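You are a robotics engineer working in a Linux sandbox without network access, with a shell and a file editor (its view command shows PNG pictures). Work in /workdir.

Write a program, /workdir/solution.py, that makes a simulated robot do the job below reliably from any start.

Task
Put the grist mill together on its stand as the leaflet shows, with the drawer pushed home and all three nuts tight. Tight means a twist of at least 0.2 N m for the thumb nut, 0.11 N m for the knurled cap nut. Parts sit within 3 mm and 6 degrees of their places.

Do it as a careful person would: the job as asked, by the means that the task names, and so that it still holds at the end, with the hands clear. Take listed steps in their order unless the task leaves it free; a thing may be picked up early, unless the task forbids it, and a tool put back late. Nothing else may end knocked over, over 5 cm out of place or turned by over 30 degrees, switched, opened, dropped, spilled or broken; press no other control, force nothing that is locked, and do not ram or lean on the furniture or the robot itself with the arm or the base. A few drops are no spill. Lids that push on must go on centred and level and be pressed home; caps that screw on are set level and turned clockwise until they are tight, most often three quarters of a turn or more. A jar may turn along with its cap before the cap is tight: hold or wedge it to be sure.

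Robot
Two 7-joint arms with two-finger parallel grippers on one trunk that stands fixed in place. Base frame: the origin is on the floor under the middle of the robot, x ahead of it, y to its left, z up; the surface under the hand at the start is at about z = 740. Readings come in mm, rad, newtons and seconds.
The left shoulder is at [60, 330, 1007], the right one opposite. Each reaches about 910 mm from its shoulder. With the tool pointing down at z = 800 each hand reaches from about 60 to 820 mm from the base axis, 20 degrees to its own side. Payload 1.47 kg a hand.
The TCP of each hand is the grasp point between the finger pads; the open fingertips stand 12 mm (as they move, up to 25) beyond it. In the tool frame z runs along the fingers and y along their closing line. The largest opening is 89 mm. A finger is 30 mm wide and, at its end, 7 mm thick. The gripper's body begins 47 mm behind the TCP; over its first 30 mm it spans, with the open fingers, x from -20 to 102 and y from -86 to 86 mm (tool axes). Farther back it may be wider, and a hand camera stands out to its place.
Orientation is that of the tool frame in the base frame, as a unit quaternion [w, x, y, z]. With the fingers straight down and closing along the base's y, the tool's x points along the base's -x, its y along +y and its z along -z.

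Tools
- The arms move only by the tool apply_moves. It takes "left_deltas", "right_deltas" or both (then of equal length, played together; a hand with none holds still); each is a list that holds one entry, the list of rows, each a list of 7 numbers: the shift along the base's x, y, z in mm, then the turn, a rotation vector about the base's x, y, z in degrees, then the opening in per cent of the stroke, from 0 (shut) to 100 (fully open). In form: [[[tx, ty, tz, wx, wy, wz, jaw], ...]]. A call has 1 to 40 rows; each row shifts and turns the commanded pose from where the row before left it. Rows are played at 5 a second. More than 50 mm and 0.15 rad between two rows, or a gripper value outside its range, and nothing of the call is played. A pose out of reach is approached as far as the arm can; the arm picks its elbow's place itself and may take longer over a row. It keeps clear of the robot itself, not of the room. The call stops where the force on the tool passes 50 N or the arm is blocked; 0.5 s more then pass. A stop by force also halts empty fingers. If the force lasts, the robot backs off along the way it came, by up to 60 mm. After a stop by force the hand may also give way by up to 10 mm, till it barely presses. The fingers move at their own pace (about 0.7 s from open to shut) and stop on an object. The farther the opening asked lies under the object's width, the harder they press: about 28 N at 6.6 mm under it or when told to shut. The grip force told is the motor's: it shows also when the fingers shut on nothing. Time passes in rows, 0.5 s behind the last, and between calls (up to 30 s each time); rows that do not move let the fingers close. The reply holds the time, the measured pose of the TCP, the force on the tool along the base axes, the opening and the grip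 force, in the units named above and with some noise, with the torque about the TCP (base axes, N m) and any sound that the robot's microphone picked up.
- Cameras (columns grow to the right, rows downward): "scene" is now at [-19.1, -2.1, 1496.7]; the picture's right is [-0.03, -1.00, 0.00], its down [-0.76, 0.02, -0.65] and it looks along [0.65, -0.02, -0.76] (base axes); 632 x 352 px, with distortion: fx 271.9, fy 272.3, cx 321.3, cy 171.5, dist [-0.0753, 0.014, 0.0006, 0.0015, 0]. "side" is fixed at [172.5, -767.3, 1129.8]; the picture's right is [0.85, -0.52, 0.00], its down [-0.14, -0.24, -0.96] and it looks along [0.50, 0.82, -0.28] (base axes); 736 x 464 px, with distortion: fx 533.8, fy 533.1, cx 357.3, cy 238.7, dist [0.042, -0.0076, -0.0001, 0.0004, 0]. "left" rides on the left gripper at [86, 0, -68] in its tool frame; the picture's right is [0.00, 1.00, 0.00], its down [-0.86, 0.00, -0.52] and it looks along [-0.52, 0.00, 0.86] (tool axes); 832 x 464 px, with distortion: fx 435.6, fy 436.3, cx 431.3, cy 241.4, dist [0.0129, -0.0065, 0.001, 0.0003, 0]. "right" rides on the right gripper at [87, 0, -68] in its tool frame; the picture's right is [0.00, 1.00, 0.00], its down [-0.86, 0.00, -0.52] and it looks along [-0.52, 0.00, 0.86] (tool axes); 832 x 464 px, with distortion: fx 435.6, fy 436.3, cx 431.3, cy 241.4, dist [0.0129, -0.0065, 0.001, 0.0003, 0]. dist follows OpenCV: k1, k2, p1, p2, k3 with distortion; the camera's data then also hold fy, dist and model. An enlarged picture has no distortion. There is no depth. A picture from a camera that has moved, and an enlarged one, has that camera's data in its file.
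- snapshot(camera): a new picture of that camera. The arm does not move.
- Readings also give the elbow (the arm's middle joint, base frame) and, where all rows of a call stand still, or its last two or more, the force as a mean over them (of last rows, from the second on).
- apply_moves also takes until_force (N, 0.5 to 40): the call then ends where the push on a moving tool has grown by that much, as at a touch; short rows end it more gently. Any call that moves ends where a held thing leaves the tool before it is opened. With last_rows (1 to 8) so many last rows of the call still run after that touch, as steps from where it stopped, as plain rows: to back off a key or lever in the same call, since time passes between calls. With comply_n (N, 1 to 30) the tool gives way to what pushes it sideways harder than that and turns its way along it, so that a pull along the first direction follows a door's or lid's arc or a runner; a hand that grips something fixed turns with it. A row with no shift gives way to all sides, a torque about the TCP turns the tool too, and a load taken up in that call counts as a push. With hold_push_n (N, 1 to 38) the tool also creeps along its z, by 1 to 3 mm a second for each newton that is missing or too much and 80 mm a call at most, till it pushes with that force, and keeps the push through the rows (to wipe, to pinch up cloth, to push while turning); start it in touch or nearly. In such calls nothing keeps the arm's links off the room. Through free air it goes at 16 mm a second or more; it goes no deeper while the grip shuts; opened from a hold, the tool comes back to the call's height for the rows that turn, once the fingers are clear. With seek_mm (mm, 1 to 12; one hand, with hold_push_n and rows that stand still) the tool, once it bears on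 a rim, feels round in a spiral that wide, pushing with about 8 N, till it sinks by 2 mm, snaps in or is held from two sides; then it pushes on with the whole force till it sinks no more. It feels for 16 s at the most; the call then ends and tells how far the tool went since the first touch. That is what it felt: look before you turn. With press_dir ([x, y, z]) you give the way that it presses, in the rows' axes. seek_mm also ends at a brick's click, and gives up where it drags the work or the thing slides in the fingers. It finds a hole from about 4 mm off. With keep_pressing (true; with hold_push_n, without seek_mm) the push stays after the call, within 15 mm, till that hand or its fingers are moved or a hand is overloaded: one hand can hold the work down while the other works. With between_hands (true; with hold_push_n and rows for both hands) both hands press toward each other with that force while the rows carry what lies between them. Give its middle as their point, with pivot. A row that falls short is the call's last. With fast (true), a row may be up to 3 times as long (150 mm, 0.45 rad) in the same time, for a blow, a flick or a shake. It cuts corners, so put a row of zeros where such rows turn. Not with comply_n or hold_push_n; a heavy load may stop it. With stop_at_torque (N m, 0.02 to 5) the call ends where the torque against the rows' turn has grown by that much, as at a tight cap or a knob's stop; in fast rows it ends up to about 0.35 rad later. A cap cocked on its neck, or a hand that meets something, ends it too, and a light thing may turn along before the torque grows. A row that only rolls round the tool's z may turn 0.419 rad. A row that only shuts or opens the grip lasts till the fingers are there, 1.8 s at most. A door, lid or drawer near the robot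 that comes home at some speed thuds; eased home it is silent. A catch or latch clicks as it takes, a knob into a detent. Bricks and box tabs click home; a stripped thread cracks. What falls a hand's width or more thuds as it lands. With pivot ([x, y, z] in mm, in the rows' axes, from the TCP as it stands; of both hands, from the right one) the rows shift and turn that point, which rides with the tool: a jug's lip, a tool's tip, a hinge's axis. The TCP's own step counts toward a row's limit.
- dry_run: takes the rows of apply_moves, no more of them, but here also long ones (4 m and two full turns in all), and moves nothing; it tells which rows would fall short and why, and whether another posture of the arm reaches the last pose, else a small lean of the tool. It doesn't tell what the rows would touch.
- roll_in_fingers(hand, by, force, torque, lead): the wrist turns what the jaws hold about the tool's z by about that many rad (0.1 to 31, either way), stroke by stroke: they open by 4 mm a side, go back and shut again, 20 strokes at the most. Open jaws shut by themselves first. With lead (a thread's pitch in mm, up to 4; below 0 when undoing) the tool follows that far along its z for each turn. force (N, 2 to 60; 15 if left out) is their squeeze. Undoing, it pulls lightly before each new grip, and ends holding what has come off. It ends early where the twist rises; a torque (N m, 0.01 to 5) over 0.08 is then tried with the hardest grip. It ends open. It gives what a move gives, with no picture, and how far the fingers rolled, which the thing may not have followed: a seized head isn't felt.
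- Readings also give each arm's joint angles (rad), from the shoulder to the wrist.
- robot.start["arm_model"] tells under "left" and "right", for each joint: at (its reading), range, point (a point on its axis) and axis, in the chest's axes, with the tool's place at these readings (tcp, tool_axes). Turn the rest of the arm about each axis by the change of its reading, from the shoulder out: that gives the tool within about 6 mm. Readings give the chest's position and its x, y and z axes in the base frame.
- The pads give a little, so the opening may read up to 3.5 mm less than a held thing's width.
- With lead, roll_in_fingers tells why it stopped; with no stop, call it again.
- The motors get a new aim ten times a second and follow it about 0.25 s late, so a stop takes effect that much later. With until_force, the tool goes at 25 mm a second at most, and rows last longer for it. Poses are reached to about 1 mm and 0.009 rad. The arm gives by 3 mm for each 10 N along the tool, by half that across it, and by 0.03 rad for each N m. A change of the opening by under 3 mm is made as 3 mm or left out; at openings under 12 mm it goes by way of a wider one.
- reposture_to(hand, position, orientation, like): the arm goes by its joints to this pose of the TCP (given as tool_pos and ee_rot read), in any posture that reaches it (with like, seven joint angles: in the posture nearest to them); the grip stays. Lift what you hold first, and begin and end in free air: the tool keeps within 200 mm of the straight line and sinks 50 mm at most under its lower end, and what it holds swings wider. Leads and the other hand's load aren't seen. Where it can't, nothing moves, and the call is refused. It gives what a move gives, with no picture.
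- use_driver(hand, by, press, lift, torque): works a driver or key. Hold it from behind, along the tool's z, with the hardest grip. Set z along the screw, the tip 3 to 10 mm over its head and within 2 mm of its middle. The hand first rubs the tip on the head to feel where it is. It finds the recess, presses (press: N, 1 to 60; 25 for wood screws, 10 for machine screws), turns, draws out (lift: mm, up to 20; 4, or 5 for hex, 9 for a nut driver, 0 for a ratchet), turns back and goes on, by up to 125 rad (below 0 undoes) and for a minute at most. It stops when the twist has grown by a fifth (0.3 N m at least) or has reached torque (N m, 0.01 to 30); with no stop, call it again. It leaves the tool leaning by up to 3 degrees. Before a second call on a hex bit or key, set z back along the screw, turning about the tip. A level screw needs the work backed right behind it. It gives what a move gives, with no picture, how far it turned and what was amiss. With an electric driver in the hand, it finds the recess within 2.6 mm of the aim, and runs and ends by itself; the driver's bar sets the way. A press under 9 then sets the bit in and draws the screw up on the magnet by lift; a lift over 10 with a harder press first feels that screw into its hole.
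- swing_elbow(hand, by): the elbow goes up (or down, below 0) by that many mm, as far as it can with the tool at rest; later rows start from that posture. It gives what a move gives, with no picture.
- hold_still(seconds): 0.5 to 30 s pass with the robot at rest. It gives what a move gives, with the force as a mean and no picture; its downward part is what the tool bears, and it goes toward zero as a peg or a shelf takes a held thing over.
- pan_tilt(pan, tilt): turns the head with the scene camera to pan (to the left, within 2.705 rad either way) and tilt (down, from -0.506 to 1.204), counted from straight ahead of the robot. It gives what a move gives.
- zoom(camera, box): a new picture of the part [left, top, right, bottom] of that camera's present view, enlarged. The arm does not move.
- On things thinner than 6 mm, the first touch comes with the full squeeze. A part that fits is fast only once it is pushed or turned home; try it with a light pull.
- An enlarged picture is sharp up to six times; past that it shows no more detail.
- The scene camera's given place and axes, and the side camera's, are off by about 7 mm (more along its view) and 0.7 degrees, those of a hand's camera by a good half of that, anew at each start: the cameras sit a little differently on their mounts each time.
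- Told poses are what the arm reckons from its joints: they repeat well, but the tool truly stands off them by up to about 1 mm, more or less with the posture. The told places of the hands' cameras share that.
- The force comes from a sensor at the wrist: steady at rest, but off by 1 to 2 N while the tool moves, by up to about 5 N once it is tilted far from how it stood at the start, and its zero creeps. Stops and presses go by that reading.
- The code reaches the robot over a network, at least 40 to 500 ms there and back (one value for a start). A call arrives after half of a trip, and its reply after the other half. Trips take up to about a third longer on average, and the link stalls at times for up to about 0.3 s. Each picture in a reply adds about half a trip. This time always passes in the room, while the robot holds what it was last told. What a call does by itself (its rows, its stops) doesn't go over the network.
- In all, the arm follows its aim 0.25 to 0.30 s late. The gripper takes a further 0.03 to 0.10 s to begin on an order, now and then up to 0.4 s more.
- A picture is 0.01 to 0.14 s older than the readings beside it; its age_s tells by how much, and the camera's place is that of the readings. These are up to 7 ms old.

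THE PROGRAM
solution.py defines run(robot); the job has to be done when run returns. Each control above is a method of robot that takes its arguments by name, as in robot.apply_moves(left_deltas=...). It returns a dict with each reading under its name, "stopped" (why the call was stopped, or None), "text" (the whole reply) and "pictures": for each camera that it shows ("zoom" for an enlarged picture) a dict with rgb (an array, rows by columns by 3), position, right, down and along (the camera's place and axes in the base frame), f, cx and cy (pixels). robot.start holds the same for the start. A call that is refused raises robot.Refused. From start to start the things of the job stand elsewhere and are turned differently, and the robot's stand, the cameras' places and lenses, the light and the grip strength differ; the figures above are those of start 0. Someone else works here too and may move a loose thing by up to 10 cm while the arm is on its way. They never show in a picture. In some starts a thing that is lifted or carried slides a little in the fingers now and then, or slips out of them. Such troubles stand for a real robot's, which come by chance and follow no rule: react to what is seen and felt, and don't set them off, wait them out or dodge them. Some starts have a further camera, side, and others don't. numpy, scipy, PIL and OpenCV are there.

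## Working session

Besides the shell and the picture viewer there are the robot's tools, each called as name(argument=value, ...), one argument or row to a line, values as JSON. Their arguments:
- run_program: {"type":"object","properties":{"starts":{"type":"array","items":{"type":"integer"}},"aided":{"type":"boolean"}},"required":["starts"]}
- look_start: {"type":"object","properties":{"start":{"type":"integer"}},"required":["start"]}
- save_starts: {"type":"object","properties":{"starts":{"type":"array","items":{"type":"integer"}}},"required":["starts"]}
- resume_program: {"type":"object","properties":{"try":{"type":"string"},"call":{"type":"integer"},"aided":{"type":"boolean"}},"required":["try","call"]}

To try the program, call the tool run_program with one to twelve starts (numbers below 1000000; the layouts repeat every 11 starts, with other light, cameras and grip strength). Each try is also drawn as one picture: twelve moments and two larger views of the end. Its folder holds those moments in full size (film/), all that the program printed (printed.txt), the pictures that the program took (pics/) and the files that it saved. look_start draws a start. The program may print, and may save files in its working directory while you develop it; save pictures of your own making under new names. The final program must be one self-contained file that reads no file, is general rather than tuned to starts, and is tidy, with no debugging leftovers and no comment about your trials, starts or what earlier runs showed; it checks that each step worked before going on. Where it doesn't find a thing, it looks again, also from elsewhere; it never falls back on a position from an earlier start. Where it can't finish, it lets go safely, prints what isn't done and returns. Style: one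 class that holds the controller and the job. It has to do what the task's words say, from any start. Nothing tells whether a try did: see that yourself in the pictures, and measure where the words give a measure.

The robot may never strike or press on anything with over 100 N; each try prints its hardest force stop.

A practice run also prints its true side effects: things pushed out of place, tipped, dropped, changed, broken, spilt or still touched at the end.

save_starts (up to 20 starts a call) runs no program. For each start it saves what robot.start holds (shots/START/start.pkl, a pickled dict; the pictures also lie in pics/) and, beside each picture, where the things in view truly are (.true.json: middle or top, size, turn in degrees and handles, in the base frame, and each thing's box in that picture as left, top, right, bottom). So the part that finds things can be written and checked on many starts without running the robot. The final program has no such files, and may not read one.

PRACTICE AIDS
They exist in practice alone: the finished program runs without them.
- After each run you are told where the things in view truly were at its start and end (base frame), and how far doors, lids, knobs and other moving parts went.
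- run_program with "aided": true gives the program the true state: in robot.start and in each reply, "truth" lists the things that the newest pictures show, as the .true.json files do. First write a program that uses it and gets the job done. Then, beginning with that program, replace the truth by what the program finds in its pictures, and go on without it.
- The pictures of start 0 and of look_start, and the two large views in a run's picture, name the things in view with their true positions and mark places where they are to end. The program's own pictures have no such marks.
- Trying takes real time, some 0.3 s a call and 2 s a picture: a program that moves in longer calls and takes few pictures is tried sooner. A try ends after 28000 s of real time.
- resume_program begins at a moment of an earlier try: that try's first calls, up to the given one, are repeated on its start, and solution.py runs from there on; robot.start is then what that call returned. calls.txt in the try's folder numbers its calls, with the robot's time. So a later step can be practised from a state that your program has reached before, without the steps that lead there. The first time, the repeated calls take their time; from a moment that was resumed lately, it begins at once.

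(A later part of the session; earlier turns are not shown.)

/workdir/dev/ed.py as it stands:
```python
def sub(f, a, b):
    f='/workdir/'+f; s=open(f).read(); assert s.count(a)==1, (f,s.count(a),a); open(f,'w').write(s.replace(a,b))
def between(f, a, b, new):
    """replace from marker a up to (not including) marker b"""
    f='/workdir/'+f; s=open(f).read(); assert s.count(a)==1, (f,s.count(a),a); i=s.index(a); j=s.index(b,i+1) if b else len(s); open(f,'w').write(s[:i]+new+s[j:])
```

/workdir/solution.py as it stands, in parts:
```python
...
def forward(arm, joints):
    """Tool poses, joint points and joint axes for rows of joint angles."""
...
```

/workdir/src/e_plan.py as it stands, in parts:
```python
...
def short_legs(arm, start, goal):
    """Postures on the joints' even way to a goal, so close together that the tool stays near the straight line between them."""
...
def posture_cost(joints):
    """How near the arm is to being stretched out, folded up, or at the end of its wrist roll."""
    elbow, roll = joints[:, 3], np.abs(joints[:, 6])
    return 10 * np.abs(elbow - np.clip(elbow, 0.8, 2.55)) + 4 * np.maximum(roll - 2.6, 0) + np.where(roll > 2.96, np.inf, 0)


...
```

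```bash
cd /workdir && export OMP_NUM_THREADS=1 OPENBLAS_NUM_THREADS=1 && cp old/solution_037.py solution.py && python3 - <<'E'
import sys; sys.path.insert(0,'dev')
from ed import *
between('src/e_plan.py','def short_legs(','def posture_cost(','''def short_legs(arm, start, goal):
    """Postures on the joints' even way to a goal, so close together that the arm takes no detour of its own between them."""
    path = forward(arm, np.linspace(start, goal, 11))[0][:, :3, 3]
    strayed, dipped = np.linalg.norm(path - np.linspace(path[0], path[-1], 11), axis=1).max(), path[[0, -1], 2].min() - path[:, 2].min()
    if strayed < 120 and dipped < 25 and np.abs(goal - start).max() < 1.3:
        return [goal]
    return short_legs(arm, start, (start + goal) / 2) + short_legs(arm, (start + goal) / 2, goal)


''')
E
for r in 102:313:380 88:346:445 88:560:615 87:627:685; do IFS=: read s a b <<<$r; echo == $s; awk -v a=$a -v b=$b '{ if (match($0,/^#[0-9]+/)) n=substr($0,2,RLENGTH-1)+0; if (n>=a && n<=b) print }' runs/038_start$s/log.txt | grep -v "repos\|look\|survey" | cut -c1-170 | sed 's/stand \[.*missing/missing/' | tail -22; done
```

```text
== 102
#313 t461 apply r[0. 0. 0. 0. 0. 0.]  -> [677.   18.8 936.3] w18.0 F[0.3, 0.3, 0.1] j7 -0.58 
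PRINT fit the spindle: induced drop
#314 t462 apply l[0. 0. 0. 0. 0. 0.]  -> [ 300.3  359.9 1100. ] w43.5 F[-0.5, -0.3, 0.3] j7 -0.18 
#315 t463 apply r[0. 0. 0. 0. 0. 0.]  -> [677.1  18.8 935.9] w26.0 F[0.5, -0.1, 0.0] j7 -0.58 
#316 t465 apply r[-0.  -0.3 15.8  0.1 -0.1 -0.7] until_f=15 -> [677.1  18.7 951.9] w26.0 F[0.4, -0.1, -0.3] j7 -0.57 
#317 t466 apply l[0. 0. 0. 0. 0. 0.]  -> [ 300.4  359.9 1100. ] w88.5 F[-0.3, -0.3, 0.3] j7 -0.18 
#332 t484 apply r[0. 0. 0. 0. 0. 0.]  -> [ 299.8 -359.9 1099.7] w88.8 F[1.0, -0.2, -0.2] j7 -0.17 
    pin spindle score 0.82 ev 238.4 [599.9  82.3 805.3] r[27.8 86.4 17.8]
== examine (array([684.5,  72.5, 798. ]),) 40s cpu; missing []; spindle [599.9  82.3 805.3] r[27.8 86.4 17.8] 0.00
#360 t553 apply l[0. 0. 0. 0. 0. 0.]  -> [ 690.2  169.4 1055.1] w73.5 F[-0.2, -0.4, 0.2] j7 0.11 
    fit spindle 0.81 d [-0.6 -0.7 -0. ] r[0.  0.  0.1]
#364 t558 apply l[-9.3 -7.3  6.   0.   0.   0.1]  -> [674.3  66.4 893.3] w73.5 F[-0.1, -0.2, 0.2] j7 1.65 
#365 t560 apply l[  0.   0. -50.   0.   0.   0.] until_f=6 -> [674.8  66.6 842. ] w73.5 F[-0.2, -0.3, 0.5] j7 1.72 
#366 t562 apply l[  9.4   7.5 -16.    0.    0.    0. ] until_f=6 -> [684.7  73.7 826.4] w73.5 F[-0.4, -0.2, 0.3] j7 1.72 
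#367 t563 apply l[0. 0. 0. 0. 0. 0.]  -> [679.3  80.1 827.6] w19.5 F[-19.9, 10.4, 8.7] j7 1.72 
    fit spindle 0.33 d [ 1.  -1.9 -0. ] r[-0.  -0.   1.1]
#370 t566 apply l[ 0.  0. 60.  0.  0.  0.] until_f=12 -> [679.1  80.1 827.6] w19.2 F[-0.7, 0.2, 0.9] j7 1.72 stopped in row 1 (left hand): TOUCH
PRINT fit the spindle: the part is caught
#371 t566 apply r[0. 0. 0. 0. 0. 0.]  -> [ 299.9 -359.6 1100.2] w88.8 F[0.4, -0.1, -0.1] j7 -0.18 
#372 t567 apply l[0. 0. 0. 0. 0. 0.]  -> [679.   80.  827.5] w27.2 F[-0.1, -0.2, 0.1] j7 1.73 
#373 t570 apply l[-0.1 -0.2 59.  -0.  -0.  -0.1] until_f=15 -> [678.8  79.2 886.5] w27.2 F[-0.3, -0.3, 0.2] j7 1.64 
#374 t572 apply l[0. 0. 0. 0. 0. 0.]  -> [678.8  79.3 886.3] w88.8 F[-0.2, -0.2, 0.1] j7 1.65 
== 88
    fit stand 0.71 d [-0.1  0.1 -0. ] r[-0. -0.  0.]
#435 t700 apply l[-0.   0.1 -7.4  0.2 -0.1  0.1]  -> [608.3 -42.5 933.3] w11.6 F[0.2, 0.9, -1.0] j7 2.44 
#436 t702 apply l[  0.    0.  -51.4   0.    0.    0. ] until_f=7 -> [609.1 -42.2 912.6] w11.6 F[-0.2, 1.2, 0.0] j7 2.46 stopped in row 7 (left hand): TOUCH
#437 t720 apply l[0. 0. 0. 0. 0. 0.] hold_pu=8,seek_mm=3,press_d=[0, 0, -1] -> [606.6 -44.3 909.2] w11.6 F[0.4, 1.0, 6.3] j7 2.44 
     TEXT ['the left tool went since the first touch: [-2.4, -2.0, -3.2]']
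#438 t721 apply l[  0.    0.  -27.6   0.    0.    0. ] until_f=7 -> [605.9 -44.5 908. ] w11.6 F[0.3, 1.0, -1.2] j7 2.45 stopped in row 3 (left hand): TOUCH
#439 t738 apply l[0. 0. 0. 0. 0. 0.] hold_pu=8,seek_mm=3,press_d=[0, 0, -1] -> [607.6 -45.  904.6] w11.6 F[0.7, 2.2, 6.6] j7 2.42 
     TEXT ['the left tool went since the first touch: [1.9, 0.0, -3.4]']
#440 t739 apply l[  0.    0.  -23.1   0.    0.    0. ] until_f=7 -> [606.5 -47.  903.4] w11.6 F[0.1, 0.6, -0.9] j7 2.43 stopped in row 3 (left hand): TOUCH
#441 t757 apply l[0. 0. 0. 0. 0. 0.] hold_pu=8,seek_mm=3,press_d=[0, 0, -1] -> [604.5 -49.8 891.2] w11.6 F[0.5, -1.3, 7.3] j7 2.43 
     TEXT ['the left tool went since the first touch: [-1.7, -2.3, -1.5]']
PRINT fit the spindle: the part doesn't go down to its seat
#442 t758 apply r[0. 0. 0. 0. 0. 0.]  -> [ 300.4 -360.  1100.1] w88.7 F[0.0, -0.6, -0.2] j7 -0.17 
#443 t760 apply l[ 3.6  7.4 49.1 -0.1  0.8 -2.8] until_f=15 -> [606.6 -40.6 934.6] w11.6 F[-0.1, 0.8, -1.3] j7 2.43 
    TRUTH held mill spindle [1.8  1.81 7.35] yaw -163.0 tilt 2
    fit spindle 0.28 d [ 0.1  0.  -0.1] r[-0.  -0.1 -0.1]
    fit spindle 0.50 d [1.9 1.4 0.2] r[ 1.3 -1.   0.1]
    fit spindle 0.50 d [-5.9 -3.5  0.7] r[-0.5  1.7  0.1]
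    fit spindle 0.35 d [-5.6 -2.9  3.8] r[-0.3  0.6 -0.1]
    fit spindle 0.38 d [-4.2 -2.1  1.4] r[-0.4  1.1  0.2]
    fit spindle 0.38 d [2.1 1.3 5.9] r[ 1.7 -3.1 -0.2]
    fit spindle 0.40 d [-5.6 -3.5  1.2] r[-0.9  1.4 -0.3]
== 88
#560 t986 apply l[0. 0. 0. 0. 0. 0.]  -> [620.1 -30.  966.9] w43.9 F[0.1, 0.5, 0.2] j7 1.51 
PRINT fit the cone burr: induced drop
#561 t987 apply r[0. 0. 0. 0. 0. 0.]  -> [ 299.9 -359.7 1100. ] w34.0 F[-0.1, -0.8, -0.1] j7 -0.18 
#562 t988 apply l[0. 0. 0. 0. 0. 0.]  -> [620.  -30.  966.7] w52.0 F[0.2, 0.5, 0.3] j7 1.51 
#563 t989 apply l[ 0.2 -0.6 11.6  0.1  0.  -0.2] until_f=15 -> [620.4 -30.9 978.9] w52.0 F[-0.1, 0.1, 0.0] j7 1.48 
#564 t990 apply l[0. 0. 0. 0. 0. 0.]  -> [620.3 -31.  978.9] w88.7 F[0.0, 0.3, -0.1] j7 1.48 
#580 t1006 apply r[0. 0. 0. 0. 0. 0.]  -> [ 299.7 -359.8 1100. ] w88.7 F[0.0, -0.7, -0.1] j7 -0.18 
    pin cone score 0.61 ev 53.3 [648.5  16.9 818.5] r[-92.   69.   31.8]
== examine (array([666.5,  29. , 798. ]),) 11s cpu; missing []; cone [648.5  16.9 818.5] r[-92.   69.   31.8] 0.00
#608 t1060 apply l[0. 0. 0. 0. 0. 0.]  -> [ 672.7  125.2 1054. ] w54.1 F[-0.5, 0.5, -0.2] j7 0.19 
    fit cone 0.38 d [-0.4  0.1 -0. ] r[ 0. -0. -1.]
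PRINT fit the cone burr: the part isn't where it was
#613 t1068 apply r[0. 0. 0. 0. 0. 0.]  -> [ 300.8 -359.8 1100.3] w88.7 F[0.2, -0.7, 0.3] j7 -0.18 
#614 t1069 apply l[0. 0. 0. 0. 0. 0.]  -> [646.9  30.2 893.5] w61.9 F[-0.4, 0.3, -0.3] j7 -2.19 
#615 t1070 apply l[0. 0. 0. 0. 0. 0.]  -> [646.9  30.1 893.4] w88.7 F[-0.5, 0.2, -0.3] j7 -2.19 
== 87
#627 t1112 apply l[0. 0. 0. 0. 0. 0.]  -> [620.6 -79.7 973.2] w44.0 F[0.8, 0.6, -0.5] j7 1.45 
PRINT fit the cone burr: induced drop
#628 t1113 apply r[0. 0. 0. 0. 0. 0.]  -> [ 299.8 -359.9 1100. ] w34.0 F[0.1, -0.3, -1.0] j7 -0.17 
#629 t1114 apply l[0. 0. 0. 0. 0. 0.]  -> [620.8 -79.6 973.5] w52.0 F[0.8, 0.7, -0.5] j7 1.44 
#630 t1115 apply l[-0.8 -0.4  5.  -0.  -0.1 -0.1] until_f=15 -> [620.8 -80.6 978.3] w52.0 F[0.8, 0.7, -0.5] j7 1.43 
#631 t1116 apply l[0. 0. 0. 0. 0. 0.]  -> [620.9 -80.4 978.2] w88.8 F[0.7, 0.6, -0.4] j7 1.43 
#647 t1133 apply r[0. 0. 0. 0. 0. 0.]  -> [ 299.8 -359.8 1100. ] w88.8 F[0.1, 0.0, -1.0] j7 -0.17 
    pin cone score 0.59 ev 54.3 [659.9 -29.3 818.6] r[-64.2 104.2  56.9]
== examine (array([668. , -29.5, 798. ]),) 12s cpu; missing []; cone [659.9 -29.3 818.6] r[-64.2 104.2  56.9] 0.00
#677 t1195 apply l[0. 0. 0. 0. 0. 0.]  -> [ 674.3   67.2 1053.8] w50.0 F[0.9, 0.4, -0.4] j7 0.33 
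    fit cone 0.44 d [ 0.3 -0.1  0. ] r[ 0.  -0.   3.2]
PRINT fit the cone burr: the part isn't where it was
#681 t1199 apply r[0. 0. 0. 0. 0. 0.]  -> [ 300.3 -360.8 1100. ] w88.8 F[0.3, -0.2, -1.1] j7 -0.18 
#682 t1200 apply l[0. 0. 0. 0. 0. 0.]  -> [661.9 -21.2 893.8] w58.0 F[0.4, 0.4, -0.6] j7 0.31 
#683 t1201 apply l[0. 0. 0. 0. 0. 0.]  -> [661.9 -21.2 893.8] w88.8 F[0.3, 0.3, -0.3] j7 0.31 
```

```bash
cd /workdir; ls; ls runs | tail -5; cmp solution.py old/solution_037.py && echo same_as_037; wc -l src/*.py; diff -r old/src_037 src
```

```text
__pycache__
dev
old
pics
runs
shots
solution.py
src
start0
v
038_start87
038_start88
038_start98
039_start87
040_start87
same_as_037
   175 src/a_geo.py
   132 src/b_solids.py
   176 src/c_models.py
   176 src/d_vision.py
   226 src/e_plan.py
   196 src/f_find.py
   336 src/g_mill.py
   568 src/h_job.py
     4 src/z_run.py
  1989 total
diff -r old/src_037/e_plan.py src/e_plan.py
191c191
<     """Postures on the joints' even way to a goal, so close together that the tool stays near the straight line between them."""
---
>     """Postures on the joints' even way to a goal, so close together that the arm takes no detour of its own between them."""
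194c194
<     if strayed < 120 and dipped < 25:
---
>     if strayed < 120 and dipped < 25 and np.abs(goal - start).max() < 1.3:
diff -r old/src_037/f_find.py src/f_find.py
144c144
<         for pose in search(views, kind, poses, 12 + radius / 2)[:3]:
---
>         for pose in search(views, kind, search(views, kind, poses, 12 + radius / 2)[:12], 5)[:3]:
diff -r old/src_037/g_mill.py src/g_mill.py
6c6
< ATTEMPTS = 8
---
> ATTEMPTS = 12
9a10,12
> # Groups of camera slants (about x, about y) for close views: from the front, from either side, and then from anywhere.
> SLANTS = ([[(0, -25), (0, -40)]] + [[(s * 22, -back) for back in (-10, 5, 20, 32)] for s in BOTH]
>           + 3 * [list(itertools.product((-38, -20, 0, 20, 38), (-30, -12, 6, 22, 36)))])
38a42
>         self.mirages = []
277c281
<         """Enlarged pictures of a place from high above it on three sides."""
---
>         """Enlarged pictures of a place from high above it, from three directions that lie well apart."""
280c284
<         for slants in ([(0, -25), (0, -40)], *[[(s * 22, -back) for back in (-10, 5, 20, 32)] for s in BOTH]):
---
>         for slants in SLANTS:
283c287,288
<             hand = self.face([near], tools) or self.face([OTHER[near]], tools)
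---
>             tools = [tool for tool in tools if all((tool @ CAMERA_IN_TOOL)[:3, 2] @ view.camera[:3, 2] < 0.95 for view in views)]
>             hand = tools and len(views) < 3 and (self.face([near], tools) or self.face([OTHER[near]], tools))
diff -r old/src_037/h_job.py src/h_job.py
13c13
<         """Whether a fit is well borne out, and lies in the next seat or else clear of all other things."""
---
>         """Whether a fit is well borne out and not yet disproved; the more of it lies within other things, the more evidence it needs."""
15c15
<         if fit.score < 0.55 or fit.evidence * len(fit.matches) < 0.27 * length:
---
>         if fit.score < 0.55 or points[:, 2].min() < TABLE - 3:
17,18c17,20
<         return (self.in_seat(self.pending()[0], fit)
<                 or points[:, 2].min() > TABLE - 3 and distance(self.solids(self.parts()), points).min() > -4.5)
---
>         if any(mirage.kind is fit.kind and distance(solids_of([mirage]), points).max() < 3 for mirage in self.mirages):
>             return False
>         sunk = 0 if self.in_seat(self.pending()[0], fit) else np.mean(distance(self.solids(self.parts()), points) < -2)
>         return fit.evidence * len(fit.matches) > (0.27 + 12 * sunk) * length
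133a136
>                 self.mirages.append(part)
516a520
>         self.mirages = []
```

```bash
cd /workdir; cat src/h_job.py | sed -n 1,300p
```

```text
    def pending(self):
        return [step for step in LEAFLET if step.name not in self.fitted]

    def missing(self):
        """The kinds of the parts that aren't fitted and whose places aren't known."""
        kinds = [step.kind for step in self.pending()]
        for part in self.loose:
            kinds.remove(part.kind)
        return kinds

    def plausible(self, fit):
        """Whether a fit is well borne out and not yet disproved; the more of it lies within other things, the more evidence it needs."""
        points, length = carry(fit.pose, fit.kind.hull), np.linalg.norm(fit.kind.edges[:, 3:], axis=1).sum()
        if fit.score < 0.55 or points[:, 2].min() < TABLE - 3:
            return False
        if any(mirage.kind is fit.kind and distance(solids_of([mirage]), points).max() < 3 for mirage in self.mirages):
            return False
        sunk = 0 if self.in_seat(self.pending()[0], fit) else np.mean(distance(self.solids(self.parts()), points) < -2)
        return fit.evidence * len(fit.matches) > (0.27 + 12 * sunk) * length

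    def examine(self, point):
        """Look closely for the missing parts near a point on which they might lie."""
        radius = max(extent(kind, np.eye(4))[1] for kind in self.missing())
        views = self.look_round(point + [0, 0, 15], 1.3 * radius + 30)
        for view in views:
            view.screens += self.solids(self.parts())
        while views and self.missing():
            fits = [fit for kind in dict.fromkeys(self.missing()) for fit in pin_down(views, kind, point) if self.plausible(fit)]
            if not fits:
                return
            found = max(fits, key=lambda fit: fit.evidence)
            self.loose.append(Record(kind=found.kind, pose=found.pose))
            for view in views:
                view.screens += solids_of([found])

    def hunt(self, views):
        """Examine what the views show besides the known things, and the next seat, till no part is missing."""
        radius, count = min(extent(kind, np.eye(4))[1] for kind in self.missing()), 4 + len(self.missing())
        for view in views:
            view.screens += solids_of(self.parts()) + moved(self.stand, STAND_POSTS + [tube(0, 2, 26)]) + moved(self.rack.pose, RACK_POSTS)
        places = [leftovers(views, self.stand, (-50, 50, -78, 78), radius, 2),
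                  leftovers(views, self.rack.pose @ shift(z=8), (-86, 86, -24, 78), radius, 2)]
        for view in views:
            view.screens += self.solids([])
        places.append(leftovers(views, shift(z=-STAND_HEIGHT) @ self.stand, (-405, 395, -600, WALL - 10), radius, count))
        places = [place for _, place in sorted(itertools.chain(*places), key=lambda pair: -pair[0])]
        for point in places[:1] + [(self.stand @ self.pending()[0].seat)[:3, 3]] + places[1:]:
            if self.missing():
                self.examine(point)

    def survey(self, offset=0):
        """Look over the whole table, and find the parts that are still to be fitted."""
        views = []
        for hand, side in SIDES.items():
            self.set_jaws(hand, FULL_OPENING)
            views += [self.look_down(hand, x + offset, self.stand[1, 3] + side * y) for x, y in SURVEY]
        views = [view for view in views if view]
        for view in views:
            view.screens += moved(self.stand, FURNITURE)
        masked = [Record(**{**vars(view), "screens": view.screens + moved(self.stand, STAND.solids) + solids_of(self.fitted.values())})
                  for view in views]
        if self.rack:
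            self.loose = [part for part in self.loose if still_there(masked, part)]
        else:
            self.rack = find_rack(masked)
            self.fixtures = solids_of([self.rack])
            self.loose = find_parts(masked, self.rack, self.missing())
        self.ready = {}
        if self.missing():
            self.hunt(views)

    def inspect(self, hand, part, reach=7):
        """Fit a part that should lie at about its pose, in an enlarged picture."""
        middle, radius = extent(part.kind, part.pose)
        view, period = self.look(hand, middle, radius + reach + 3), part.kind.period if standing(part.pose) else 360
        view.screens += self.solids(self.parts(part))
        return locate(view, part, reach, (0, -4, 4) if period == 360 else wrap(np.arange(0, period, 6), period) if period else (0,))

    def check_load(self, hand, view):
        """Find how the held part sits in the fingers now; the less likely a change is, the better it must suit the picture."""
        load, loosely = self.held[hand], [3, 0.3, 3, 0.3, 5, 0.5]
        pose, frame = view.tool @ load.in_hand, view.tool @ spin([0, pitch_of(view.tool), 0])
        frame[:3, 3] = (pose @ load.grip.frame)[:3, 3]
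        fits = [(0, refine([view], load.kind, pose, [0.15, 0.3, 0.15, 0.3, 0.3, 0.5], frame))]
        fits += [(doubt, refine([view], load.kind, pose, spread, frame, (4, 2.5, 1.5, 1, 0.6, 0.4)))
                 for doubt, spread in ((0.1, [0.15, 0.3, 4, 0.3, 5, 0.5]), (0.16, loosely))]
        if max(fit.score for _, fit in fits) < 0.55:
            starts = [shift(z=-down) @ frame @ spin([0, angle, 0]) @ inverse(frame) @ pose
                      for down in range(0, 46, 3) for angle in range(-30, 31, 6)]
            fits += [(0.1, refine([view], load.kind, start, loosely, frame, (2.5, 1.5, 1, 0.6, 0.4)))
                     for start in search([view], load.kind, starts, 3)[:4]]
        _, found = max(fits, key=lambda pair: pair[1].score - pair[0])
        if found.score < 0.42:
            raise Trouble("the part has shifted in the fingers")
        load.in_hand = clamped(inverse(view.tool) @ found.pose, load.grip)

    def take_aim(self, hand, goal):
        """The goal on the stand as it lies in the same picture as the held part."""
        view, load = self.look(hand), self.held[hand]
        view.screens += solids_of(self.fitted.values())
        self.check_load(hand, view)
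        if tilt_of(view.tool @ load.in_hand) > 10:
            raise Trouble("the part has tipped in the fingers")
        view.screens += moved(view.tool @ load.in_hand, load.kind.solids)
        stand = refine([view], STAND, self.stand, [1, 1, 0, 0, 0, 0.1])
        return stand.pose @ inverse(self.stand) @ goal if stand.score > 0.4 else goal

    # ------------------------------------------------------------ handling

    def take_stance(self, stance, width, alone=True):
        """Bring a stance's hand to its posture with the jaws so wide, and return the hand."""
        if np.isinf(stance.cost):
            raise Trouble("no hand gets there")
        if alone:
            self.take_turn(stance.hand)
        self.set_jaws(stance.hand, width)
        self.travel(stance.hand, stance.joints)
        return stance.hand

    def reach_in(self, hand, pose):
        if self.move(hand, pose, until_force=6):
            raise Trouble("something is in the way of the fingers")

    def approach(self, planner):
        """Hover over a part and look at it closely, planning anew until it lies as the plan takes it to."""
        for _ in range(4):
            plan = planner()
            if np.isinf(plan.cost):
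                raise Trouble("there is no way to carry the part")
            hand, part = self.take_stance(plan, opening_for(plan.grip.width)), plan.part
            part.pose = part.pose @ plan.turn
            seen = self.inspect(hand, part)
            if seen.score < 0.45:
                self.loose.remove(part)
                self.mirages.append(part)
                raise Trouble("the part isn't where it was")
            change, part.pose = inverse(part.pose) @ seen.pose, seen.pose
            if np.linalg.norm(change[:3, 3]) < 3 and np.linalg.norm(rotation_between(np.eye(4), change)) < 4:
                return plan
        raise Trouble("the part doesn't stay in its place")

    def fetch(self, planner):
        """Pick up a part by the planner's plan, and return that plan."""
        plan = self.approach(planner)
        hand, part, grip = plan.hand, plan.part, plan.grip
        entry = part.pose @ plan.hold @ shift(z=-plan.entry)
        self.move(hand, shift(z=plan.hover - 10) @ entry)
        self.reach_in(hand, entry)
        if plan.entry:
            self.reach_in(hand, part.pose @ plan.hold)
        self.set_jaws(hand, 0)
        self.loose.remove(part)
        if not max(1.5, grip.width - 4 if standing(part.pose) else 0) < self.opening(hand) < grip.width + 2.5:
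            raise Trouble("the fingers have missed the part")
        view = self.look(hand)
        gripped = locate(view, part, 3, (0,)) if standing(part.pose) else locate(view, part, 6, range(-48, 49, 6))
        in_hand = inverse(view.tool) @ gripped.pose if gripped.score > SEEN else inverse(plan.hold)
        self.held[hand] = Record(kind=part.kind, in_hand=clamped(in_hand, grip), grip=grip)
        if self.rise(hand, plan.hover, until_force=12):
            self.held[hand] = None
            raise Trouble("the part is caught")
        return plan

    def bring(self, hand, pose, **options):
        """Move the held part straight to a pose."""
        return self.move(hand, pose @ inverse(self.held[hand].in_hand), **options)

    def load_pose(self, hand):
        return self.tool(hand) @ self.held[hand].in_hand

    def let_go(self, hand, height):
        """Stop pressing, then open the jaws and rise in stages, since there may be little room round the part."""
        width, self.held[hand] = self.held[hand].grip.width, None
        self.rise(hand, max(0, (self.tool(hand) - self.aims[hand])[2, 3]))
        for more, up in ((3.5, 5), (7, 8), (14, height - 13)):
            self.set_jaws(hand, width + more)
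            self.rise(hand, up, until_force=8)

    def back_off(self, hand):
        """Go straight back to where the hand last stood in free air."""
        if not self.held[hand]:
            self.set_jaws(hand, max(self.jaws[hand], self.opening(hand) + 8))
        if np.linalg.norm((self.havens[hand] - self.tool(hand))[:3, 3]) > 5:
            self.move(hand, self.havens[hand], until_force=15)

    def free_spots(self, part):
        """Places near a part where it can stand with room round it, each with a cost."""
        room = self.room(self.parts(part), moved(self.stand, [DRAWER_LANE]))
        gaps = cv2.distanceTransform((room.maps[0] == 0).astype(np.uint8), cv2.DIST_L2, 3).ravel()
        middle, radius = extent(part.kind, np.eye(4))
        spots = np.array([(x, y) for x in range(360, 601, 20) for y in range(-440, int(room.wall) - 180, 20)])
        costs = np.hypot(*(spots - part.pose[:2, 3]).T) + 12 * np.maximum(radius + 55 - gaps[map_cells(spots)], 0)
        for _ in range(8):
            spot, cost = spots[costs.argmin()], costs.min() / 100
            for yaw in range(0, part.kind.period if part.kind.period > 60 else 1, 90):
                yield Record(kind=part.kind, pose=upright(*spot, TABLE, yaw_of(part.pose) + yaw) @ shift(*-middle[:2]), cost=cost)
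            costs[np.hypot(*(spots - spot).T) < 90] = np.inf

    def put_down(self, hand, spots=()):
        """Set the held part down at one of some spots, or else at any free one, as nearly upright as the hand can."""
        load, room = self.held[hand], self.room(self.parts())
        points = hand_points(opening_for(load.grip.width), load.grip.width)
        with contextlib.suppress(Trouble):
            self.check_load(hand, self.look(hand))
        hold, anywhere = inverse(load.in_hand), list(self.free_spots(Record(kind=load.kind, pose=self.load_pose(hand))))
        spots = [*spots, *(Record(pose=spot.pose, cost=spot.cost + 15 * bool(spots)) for spot in anywhere)]
        costs, goals = map(np.array, zip(*placings(load.kind, hold, points, spots) or [(np.inf, np.eye(4))]))
        stance = self.best_stance([hand], room, goals @ hold, points, HOVER, costs)
        if np.isinf(stance.cost):
            raise Trouble("there is no place to put the part down")
        goal = goals[stance.index]
        self.travel(hand, stance.joints)
        self.bring(hand, shift(z=-3) @ goal, until_force=5)
        self.let_go(hand, HOVER)
        if standing(goal):
            self.loose.append(Record(kind=load.kind, pose=lying(load.kind, goal, TABLE)))
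        else:
            self.examine(np.r_[extent(load.kind, goal)[0][:2], TABLE])

    def plan_step(self, step, candidates, around):
        """The best plan to bring one of some candidates to a step's seat, with other parts around."""
        if step.kind is DRAWER:
            goal, lift = self.stand @ step.seat @ shift(-48), HOVER
        else:
            goal, lift = shift(z=step.stop) @ self.seat_for(step), step.free + 15 - step.stop
        goals = [(0, goal @ one) for one in symmetries(step.kind) if one[2, 2] > 0]
        plans = [self.plan(self.room([other for other in around if other is not part]), part,
                           [grip for grip in grips_offered(part) if grip.fits and (standing(part.pose) or part.kind in LANKY)],
                           lambda *_: goals, lift) for part in candidates if part.kind is step.kind]
        return min(plans, key=lambda plan: plan.cost, default=Record(cost=np.inf, part=None))

    def plan_move(self, part, spots):
        """The best plan to set a part down at one of some spots; grips near the pads' sides, or askew, serve where no other does."""
        ways = [(grips_offered, (0.5,)), (grips_offered, (0.17, 0.83))] + [(grips_askew, (0.5,))] * (not standing(part.pose))
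        for offer, shares in ways:
            plan = self.plan(self.room(self.parts(part)), part, offer(part),
                             lambda hold, points: placings(part.kind, hold, points, spots), HOVER, shares)
            if np.isfinite(plan.cost):
                break
        return plan

    def move_aside(self, part, spots):
        """Carry a part to the best of some spots; returns whether there was a way to."""
        spots, planner = list(spots), functools.lru_cache(maxsize=1)(lambda _: self.plan_move(part, spots))
        if not spots or np.isinf(planner(part.pose.tobytes()).cost):
            return False
        self.put_down(self.fetch(lambda: planner(part.pose.tobytes())).hand, spots)
        return True

    def in_lane(self, part):
        """Whether a part lies where the drawer has yet to pass."""
        return ("drawer" not in self.fitted and part.kind is not DRAWER
                and distance(moved(self.stand, [DRAWER_LANE]), carry(part.pose, part.kind.hull)).min() < 0)

    def make_way(self):
        """Move a part that lies badly, blocks the drawer, or will be hard to reach once the mill has grown; returns whether it did."""
        built, waiting = list(self.fitted.values()), list(self.loose)
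        for step in self.pending():
            part = self.ready.get(step)
            if part not in waiting:
                around = built + [part for part in waiting if not self.in_lane(part)]
                plan = self.plan_step(step, waiting, around)
                part, around = plan.part, [other for other in around if other is not plan.part]
                cost = np.inf if part and self.in_lane(part) else plan.cost
                if cost < EASY:
                    self.ready[step] = part
                elif part and self.move_aside(part, itertools.islice(
                        (spot for spot in self.free_spots(part) if self.plan_step(step, [spot], around).cost < cost - 4), 6)):
                    return True
                elif part and np.isinf(cost) and step is self.pending()[0]:
                    neighbours = [other for other in self.loose if other is not part and depth_into(other, part) > -50]
                    if any(self.move_aside(other, self.free_spots(other)) for other in neighbours):
                        return True
            waiting = [other for other in waiting if other is not part]
            built.append(Record(kind=step.kind, pose=self.stand @ step.seat))
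        return False

    def fetch_for(self, step):
        for _ in range(10):
            if not self.make_way():
                break
        if not any(part.kind is step.kind for part in self.loose):
            raise Trouble("the part isn't found")
        return self.fetch(lambda: self.plan_step(step, self.loose, self.parts()))

    # ------------------------------------------------------------ the drawer

    def slide_in(self, step):
        plan = self.fetch_for(step)
        hand, seat = plan.hand, self.stand @ step.seat
        above = seat @ shift(-104, 0, step.free) @ inverse(self.held[hand].in_hand)
        self.travel(hand, solve(self.arms[hand], above[None], [plan.put])[0][0])
        aim = self.take_aim(hand, seat)
        self.bring(hand, aim @ shift(-104, 0, step.free - 5))
        if self.bring(hand, aim @ shift(-104, 0, 2), until_force=6):
            raise Trouble("something lies before the drawer's slot")
        for aside in (0, 1.3, -1.3, 2.6, -2.6):
            self.bring(hand, aim @ shift(-102, aside, 2), until_force=8)
            self.bring(hand, aim @ shift(-48, aside, 2), until_force=8)
```

```bash
cd /workdir; cat src/h_job.py | sed -n 300,570p
```

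```text
            self.bring(hand, aim @ shift(-48, aside, 2), until_force=8)
            depth = (inverse(aim) @ self.load_pose(hand))[0, 3]
            if depth > -65:
                self.fitted[step.name] = Record(kind=DRAWER, pose=seat @ shift(depth))
                return self.let_go(hand, 50)
        self.bring(hand, aim @ shift(-104, 0, 2), until_force=8)
        raise Trouble("the drawer doesn't enter its slot")

    def push_home(self, step):
        """Push the drawer in by its knob with shut fingers."""
        seat, drawer = self.stand @ step.seat, self.fitted[step.name]
        touch, out = seat @ shift(-82, 0, 14 + fingertip(0)), (inverse(seat) @ drawer.pose)[0, 3]
        tools = np.array([touch @ hand_down(yaw) for yaw in (0, 180)])
        stance = self.best_stance(SIDES, self.room(self.parts()), shift(min(out - 10, -58)) @ tools, hand_points(0, 0), HOVER)
        hand = self.take_stance(stance, 0)
        self.reach_in(hand, stance.tool)
        for force, stride in ((15, 5), (35, 3)):
            self.move(hand, shift(30) @ tools[stance.index], stride=stride, until_force=force)
            beyond = carry(inverse(touch), self.tool(hand)[:3, 3])[0]
            if beyond > -1:
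                break
        self.move(hand, shift(min(beyond, 0) - 15) @ tools[stance.index])
        self.rise(hand, HOVER + 10)
        drawer.pose = seat @ shift(min(beyond, 0))
        if not -1 < beyond < 5:
            raise Trouble("the drawer doesn't go home")

    # ------------------------------------------------------------ parts that go on from above

    def seat_for(self, step):
        """A part's seat; the rotor's parts take the turn that its hexagons have, with the crank toward the free hand."""
        seat, rotor = self.stand @ step.seat, [part for part in self.fitted.values() if part.kind in ROTOR]
        if step.kind is CRANK:
            seat = seat @ turn(self.parking_yaw() - yaw_of(step.seat))
        if rotor and step.kind in ROTOR:
            seat = seat @ turn(wrap(yaw_of(rotor[-1].pose) - yaw_of(self.stand), 60))
        return seat

    def lower(self, hand, step, seat):
        """Lower the held part to its seat, feeling for the hole and for the hexagon where it sticks."""
        def height():
            return self.load_pose(hand)[2, 3] - seat[2, 3] - step.stop

        self.bring(hand, shift(z=step.free + 8) @ seat)
        for x, y, twist in np.diff(PROBES.get(step.kind, np.zeros((3, 3))), axis=0, prepend=0):
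            if x or y or twist:
                self.rise(hand, 2.5)
                self.bring(hand, self.aims[hand] @ self.held[hand].in_hand @ upright(x, y, 0, twist))
            self.rise(hand, -height() - step.press, stride=5, until_force=4 if step.kind is CRANK else 7)
            if height() > 1.5 and step.kind is not CRANK:
                self.play(hand, [np.zeros(6)] * 3, hold_push_n=8, seek_mm=3, press_dir=[0, 0, -1])
                self.aims[hand] = self.tool(hand)
                self.feel_load(hand, None)
            if height() < 1.5:
                return
        raise Trouble("the part doesn't go down to its seat")

    def drop_in(self, step):
        plan = self.fetch_for(step)
        hand, seat = plan.hand, shift(z=-step.stop) @ plan.goal
        self.travel(hand, plan.put)
        self.lower(hand, step, self.take_aim(hand, seat))
        seat = rolled_as(seat, self.load_pose(hand)) if step.kind in ROTOR else plan.goal if step.pitch else seat
        part = self.fitted[step.name] = Record(kind=step.kind, pose=seat)
        self.let_go(hand, max(30, step.free + 5 - step.stop))
        seen = self.inspect(hand, part, 3)
        if seen.score < SEEN or np.linalg.norm((seen.pose - part.pose)[:3, 3]) > 4.5:
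            del self.fitted[step.name]
            raise Trouble("the part isn't seen in its seat")
        if step.kind in ROTOR:
            part.pose = part.pose @ turn(yaw_of(inverse(part.pose) @ seen.pose))

    # ------------------------------------------------------------ the nuts

    def over_nut(self, step, hand, angle=0):
        """A stance over a nut that leaves the wrist room to turn it by an angle.

        Its tool pose has the fingertips on the knurled rim, as upright as the arm's reach allows.
        """
        arm, grip, room = self.arms[hand], step.kind.grips[0], self.room(self.parts(self.fitted[step.name]))
        seats = self.stand @ step.seat @ symmetries(step.kind) @ shift(z=3.5)
        stance = self.best_stance([hand], room, seats @ grip_pose(grip, -8), hand_points(opening_for(grip.width), grip.width), 40)
        if np.isfinite(stance.cost):
            leans = np.arange(0, 3, 0.4)
            tools = np.array([seats[stance.index] @ grip_pose(grip, -lean) for lean in leans])
            joints, reached = solve(arm, tools, [stance.joints] * len(tools))
            costs = np.where(reached, 1.5 * leans + 20 * np.maximum(0.7 - joints[:, 3], 0) - joints[:, 3], np.inf)
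            stance.cost += costs.min()
            stance.joints[6] = math.radians(angle / 2) * (arm.axes[6] @ arm.tool[:3, 2])
            stance.hover = forward(arm, stance.joints)[0][0]
            stance.tool = rolled_as(tools[costs.argmin()], stance.hover)
        return stance

    def tighten(self, hand, aim):
        """Turn a nut on in short steps with the hardest grip, a quarter turn at most; returns the greatest twist that it held at rest."""
        free, twists = self.twist(hand), [0]
        self.set_jaws(hand, 0)
        while len(twists) < 10 and max(twists) < aim:
            self.move(hand, self.aims[hand] @ turn(10))
            twists.append(self.twist(hand) - free)
        return max(twists)

    def screw_down(self, step, hands, alone=True):
        """Spin a nut down, then tighten it by the measured twist: well past what is asked, unless the fingers slip before."""
        nut, width = self.fitted[step.name], opening_for(step.kind.grips[0].width)
        stance = min((self.over_nut(step, hand) for hand in hands), key=lambda stance: stance.cost)
        hand, spinning, twists = self.take_stance(stance, width, alone), True, [0]
        for _ in range(20):
            self.reach_in(hand, stance.tool)
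            if spinning:
                spinning = not self.call("roll_in_fingers", hand=hand, by=14, force=15, torque=0.08, lead=step.pitch)["stopped"]
                self.aims[hand] = self.tool(hand)
            else:
                twists.append(self.tighten(hand, step.torque + 0.1))
                spinning = twists[-1] < 0.05
            self.havens[hand] = rolled_as(stance.hover, self.tool(hand))
            self.set_jaws(hand, width)
            if twists[-1] >= step.torque + 0.1 or sum(twist > step.torque + 0.03 for twist in twists) > 2:
                break
        else:
            raise Trouble("the nut doesn't get tight")
        self.back_off(hand)
        nut.pose = self.stand @ step.seat
        seen = self.inspect(hand, nut, 6)
        if seen.score < SEEN or np.linalg.norm((seen.pose - nut.pose)[:3, 3]) > 3.5:
            raise Trouble("the nut isn't down on its seat")
        print(f"The {step.name} holds a twist of {max(twists):.2f} N m.")

    def free_hand(self):
        """The hand that is farther from the stand, and holds the crank while the other turns the cap."""
        return "right" if self.stand[1, 3] > 0 else "left"

    def parking_yaw(self):
        return 150 * SIDES[self.free_hand()]

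    def find_crank(self, hand):
        """The crank's turn on the stand, from a picture from above."""
        crank = self.fitted["crank"]
        for yaw in (180, 90, 270):
            if self.face([hand], [viewpoint(crank.pose[:3, 3], yaw + more, -31, 230) for more in (0, 30, -30)]):
                view = self.look(hand, crank.pose[:3, 3], 100)
                view.screens += self.solids(self.parts(crank))
                start = search([view], CRANK, [crank.pose @ turn(angle) for angle in range(0, 360, 3)], 2)[0]
                seen = refine([view], CRANK, start, [1, 1, 0, 0, 4, 3])
                if seen.score > 0.4:
                    crank.pose = crank.pose @ turn(yaw_of(inverse(crank.pose) @ seen.pose))
                    return yaw_of(inverse(self.stand) @ crank.pose)
        raise Trouble("the crank isn't seen")

    def turn_crank(self, yaw, tolerance):
        """Turn the rotor by the cap nut, clockwise but for small corrections, till the crank points along yaw."""
        hand = OTHER[self.free_hand()]
        for _ in range(6):
            angle = wrap(yaw - self.find_crank(hand))
            if abs(angle) < tolerance:
                return
            angle = max(wrap(angle + 160) - 160, -200)
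            stance = self.over_nut(LEAFLET[-1], hand, angle)
            self.take_stance(stance, opening_for(CAP.grips[0].width))
            self.reach_in(hand, stance.tool)
            self.set_jaws(hand, 0)
            jammed = any(self.move(hand, self.aims[hand] @ turn(-angle / 2), stop_at_torque=0.15) for _ in range(2))
            self.havens[hand] = rolled_as(stance.hover, self.aims[hand])
            self.back_off(hand)
            if jammed:
                raise Trouble("the rotor doesn't turn freely")
        raise Trouble("the crank doesn't come to its place")

    def cage_knob(self, hand):
        """Put level fingers loosely round the crank's knob, so that the rotor can't turn."""
        crank = self.fitted["crank"]
        tools = np.array([crank.pose @ shift(70, 0, 27) @ hand_down(yaw, lean) @ shift(z=-86)
                          for lean in (-85, -80) for yaw in (0, 15, -15, 30, -30)])
        stance = self.best_stance([hand], self.room(self.parts(crank)), tools, hand_points(60, 26), 0)
        self.take_stance(stance, 60)
        self.reach_in(hand, stance.tool @ shift(z=70))
        self.set_jaws(hand, 26)

    def tighten_cap(self, step):
        holder = self.free_hand()
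        self.turn_crank(self.parking_yaw(), 35)
        self.cage_knob(holder)
        self.screw_down(step, [OTHER[holder]], alone=False)
        self.set_jaws(holder, 60)
        self.back_off(holder)

    # ------------------------------------------------------------ the job

    def in_seat(self, step, part):
        """Whether a part lies in a step's seat, or so near that the step's last push or turns bring it there."""
        way = block(-85 * (step.kind is DRAWER), 0, 0, 0, 0, step.stop if step.pitch else 0)
        return part.kind is step.kind and any(
            distance([way], pose[:3, 3]) < 2.5 and tilt_of(pose) < 8 and (step.kind in ROTOR or abs(yaw_of(pose)) < 8)
            for pose in inverse(self.stand @ step.seat) @ part.pose @ symmetries(part.kind))

    def fit(self, step):
        """Put a step's part in, unless it is there already, and push or screw it home."""
        for part in [part for part in self.loose if self.in_seat(step, part)][:1]:
            self.loose.remove(part)
            self.fitted[step.name] = part
        try:
            if step.name not in self.fitted:
                (self.slide_in if step.kind is DRAWER else self.drop_in)(step)
            if step.kind is DRAWER:
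                self.push_home(step)
            elif step.kind is CAP:
                self.tighten_cap(step)
            elif step.kind is NUT:
                self.screw_down(step, SIDES)
        except Trouble:
            if step.name in self.fitted:
                self.loose.append(self.fitted.pop(step.name))
            raise

    def take_stock(self):
        """Survey the table, from other places too while a part is missing."""
        for offset in (0, 30, -30):
            self.survey(offset)
            if not self.missing():
                return
        self.mirages = []

    def empty_hands(self):
        for hand in sorted(SIDES, key=lambda hand: -self.tool(hand)[2, 3]):
            self.back_off(hand)
        for hand in SIDES:
            if self.held[hand]:
                self.put_down(hand)

    def persist(self, name, action):
        """Carry out an action; after trouble get the hands clear, see afresh where everything is, and try again.

        Places to which an arm found no way are shunned on every other attempt.
        """
        for attempt in range(ATTEMPTS):
            try:
                if attempt:
                    self.empty_hands()
                if attempt and self.rack:
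                    self.take_stock()
                if attempt % 2 == 0:
                    self.rest_at(self.rests)
                return action()
            except Trouble as trouble:
                print(f"{name}: {trouble}")
        raise Trouble(f"{name}: giving up")

    def actions(self):
        """The job's actions in their order, each with its name."""
        return [("find the stand", self.find_stand), ("gauge the cameras", self.calibrate), ("find the parts", self.take_stock),
                *((f"fit the {step.name}", functools.partial(self.fit, step)) for step in LEAFLET),
                ("turn the crank to its place", lambda: self.turn_crank(CRANK_YAW, 2))]

    def withdraw(self):
        """Leave both hands empty and out of the way."""
        for action in (self.empty_hands, *(functools.partial(self.park, hand) for hand in SIDES)):
            with contextlib.suppress(Trouble, self.robot.Refused):
                action()

    def assemble(self):
        pending = self.actions()
        try:
            while pending:
                self.persist(*pending[0])
                pending.pop(0)
        except (Trouble, self.robot.Refused) as trouble:
            print(trouble)
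        self.withdraw()
        print("Not done: " + ", ".join(name for name, _ in pending) + "." if pending else "The mill is put together.")
```

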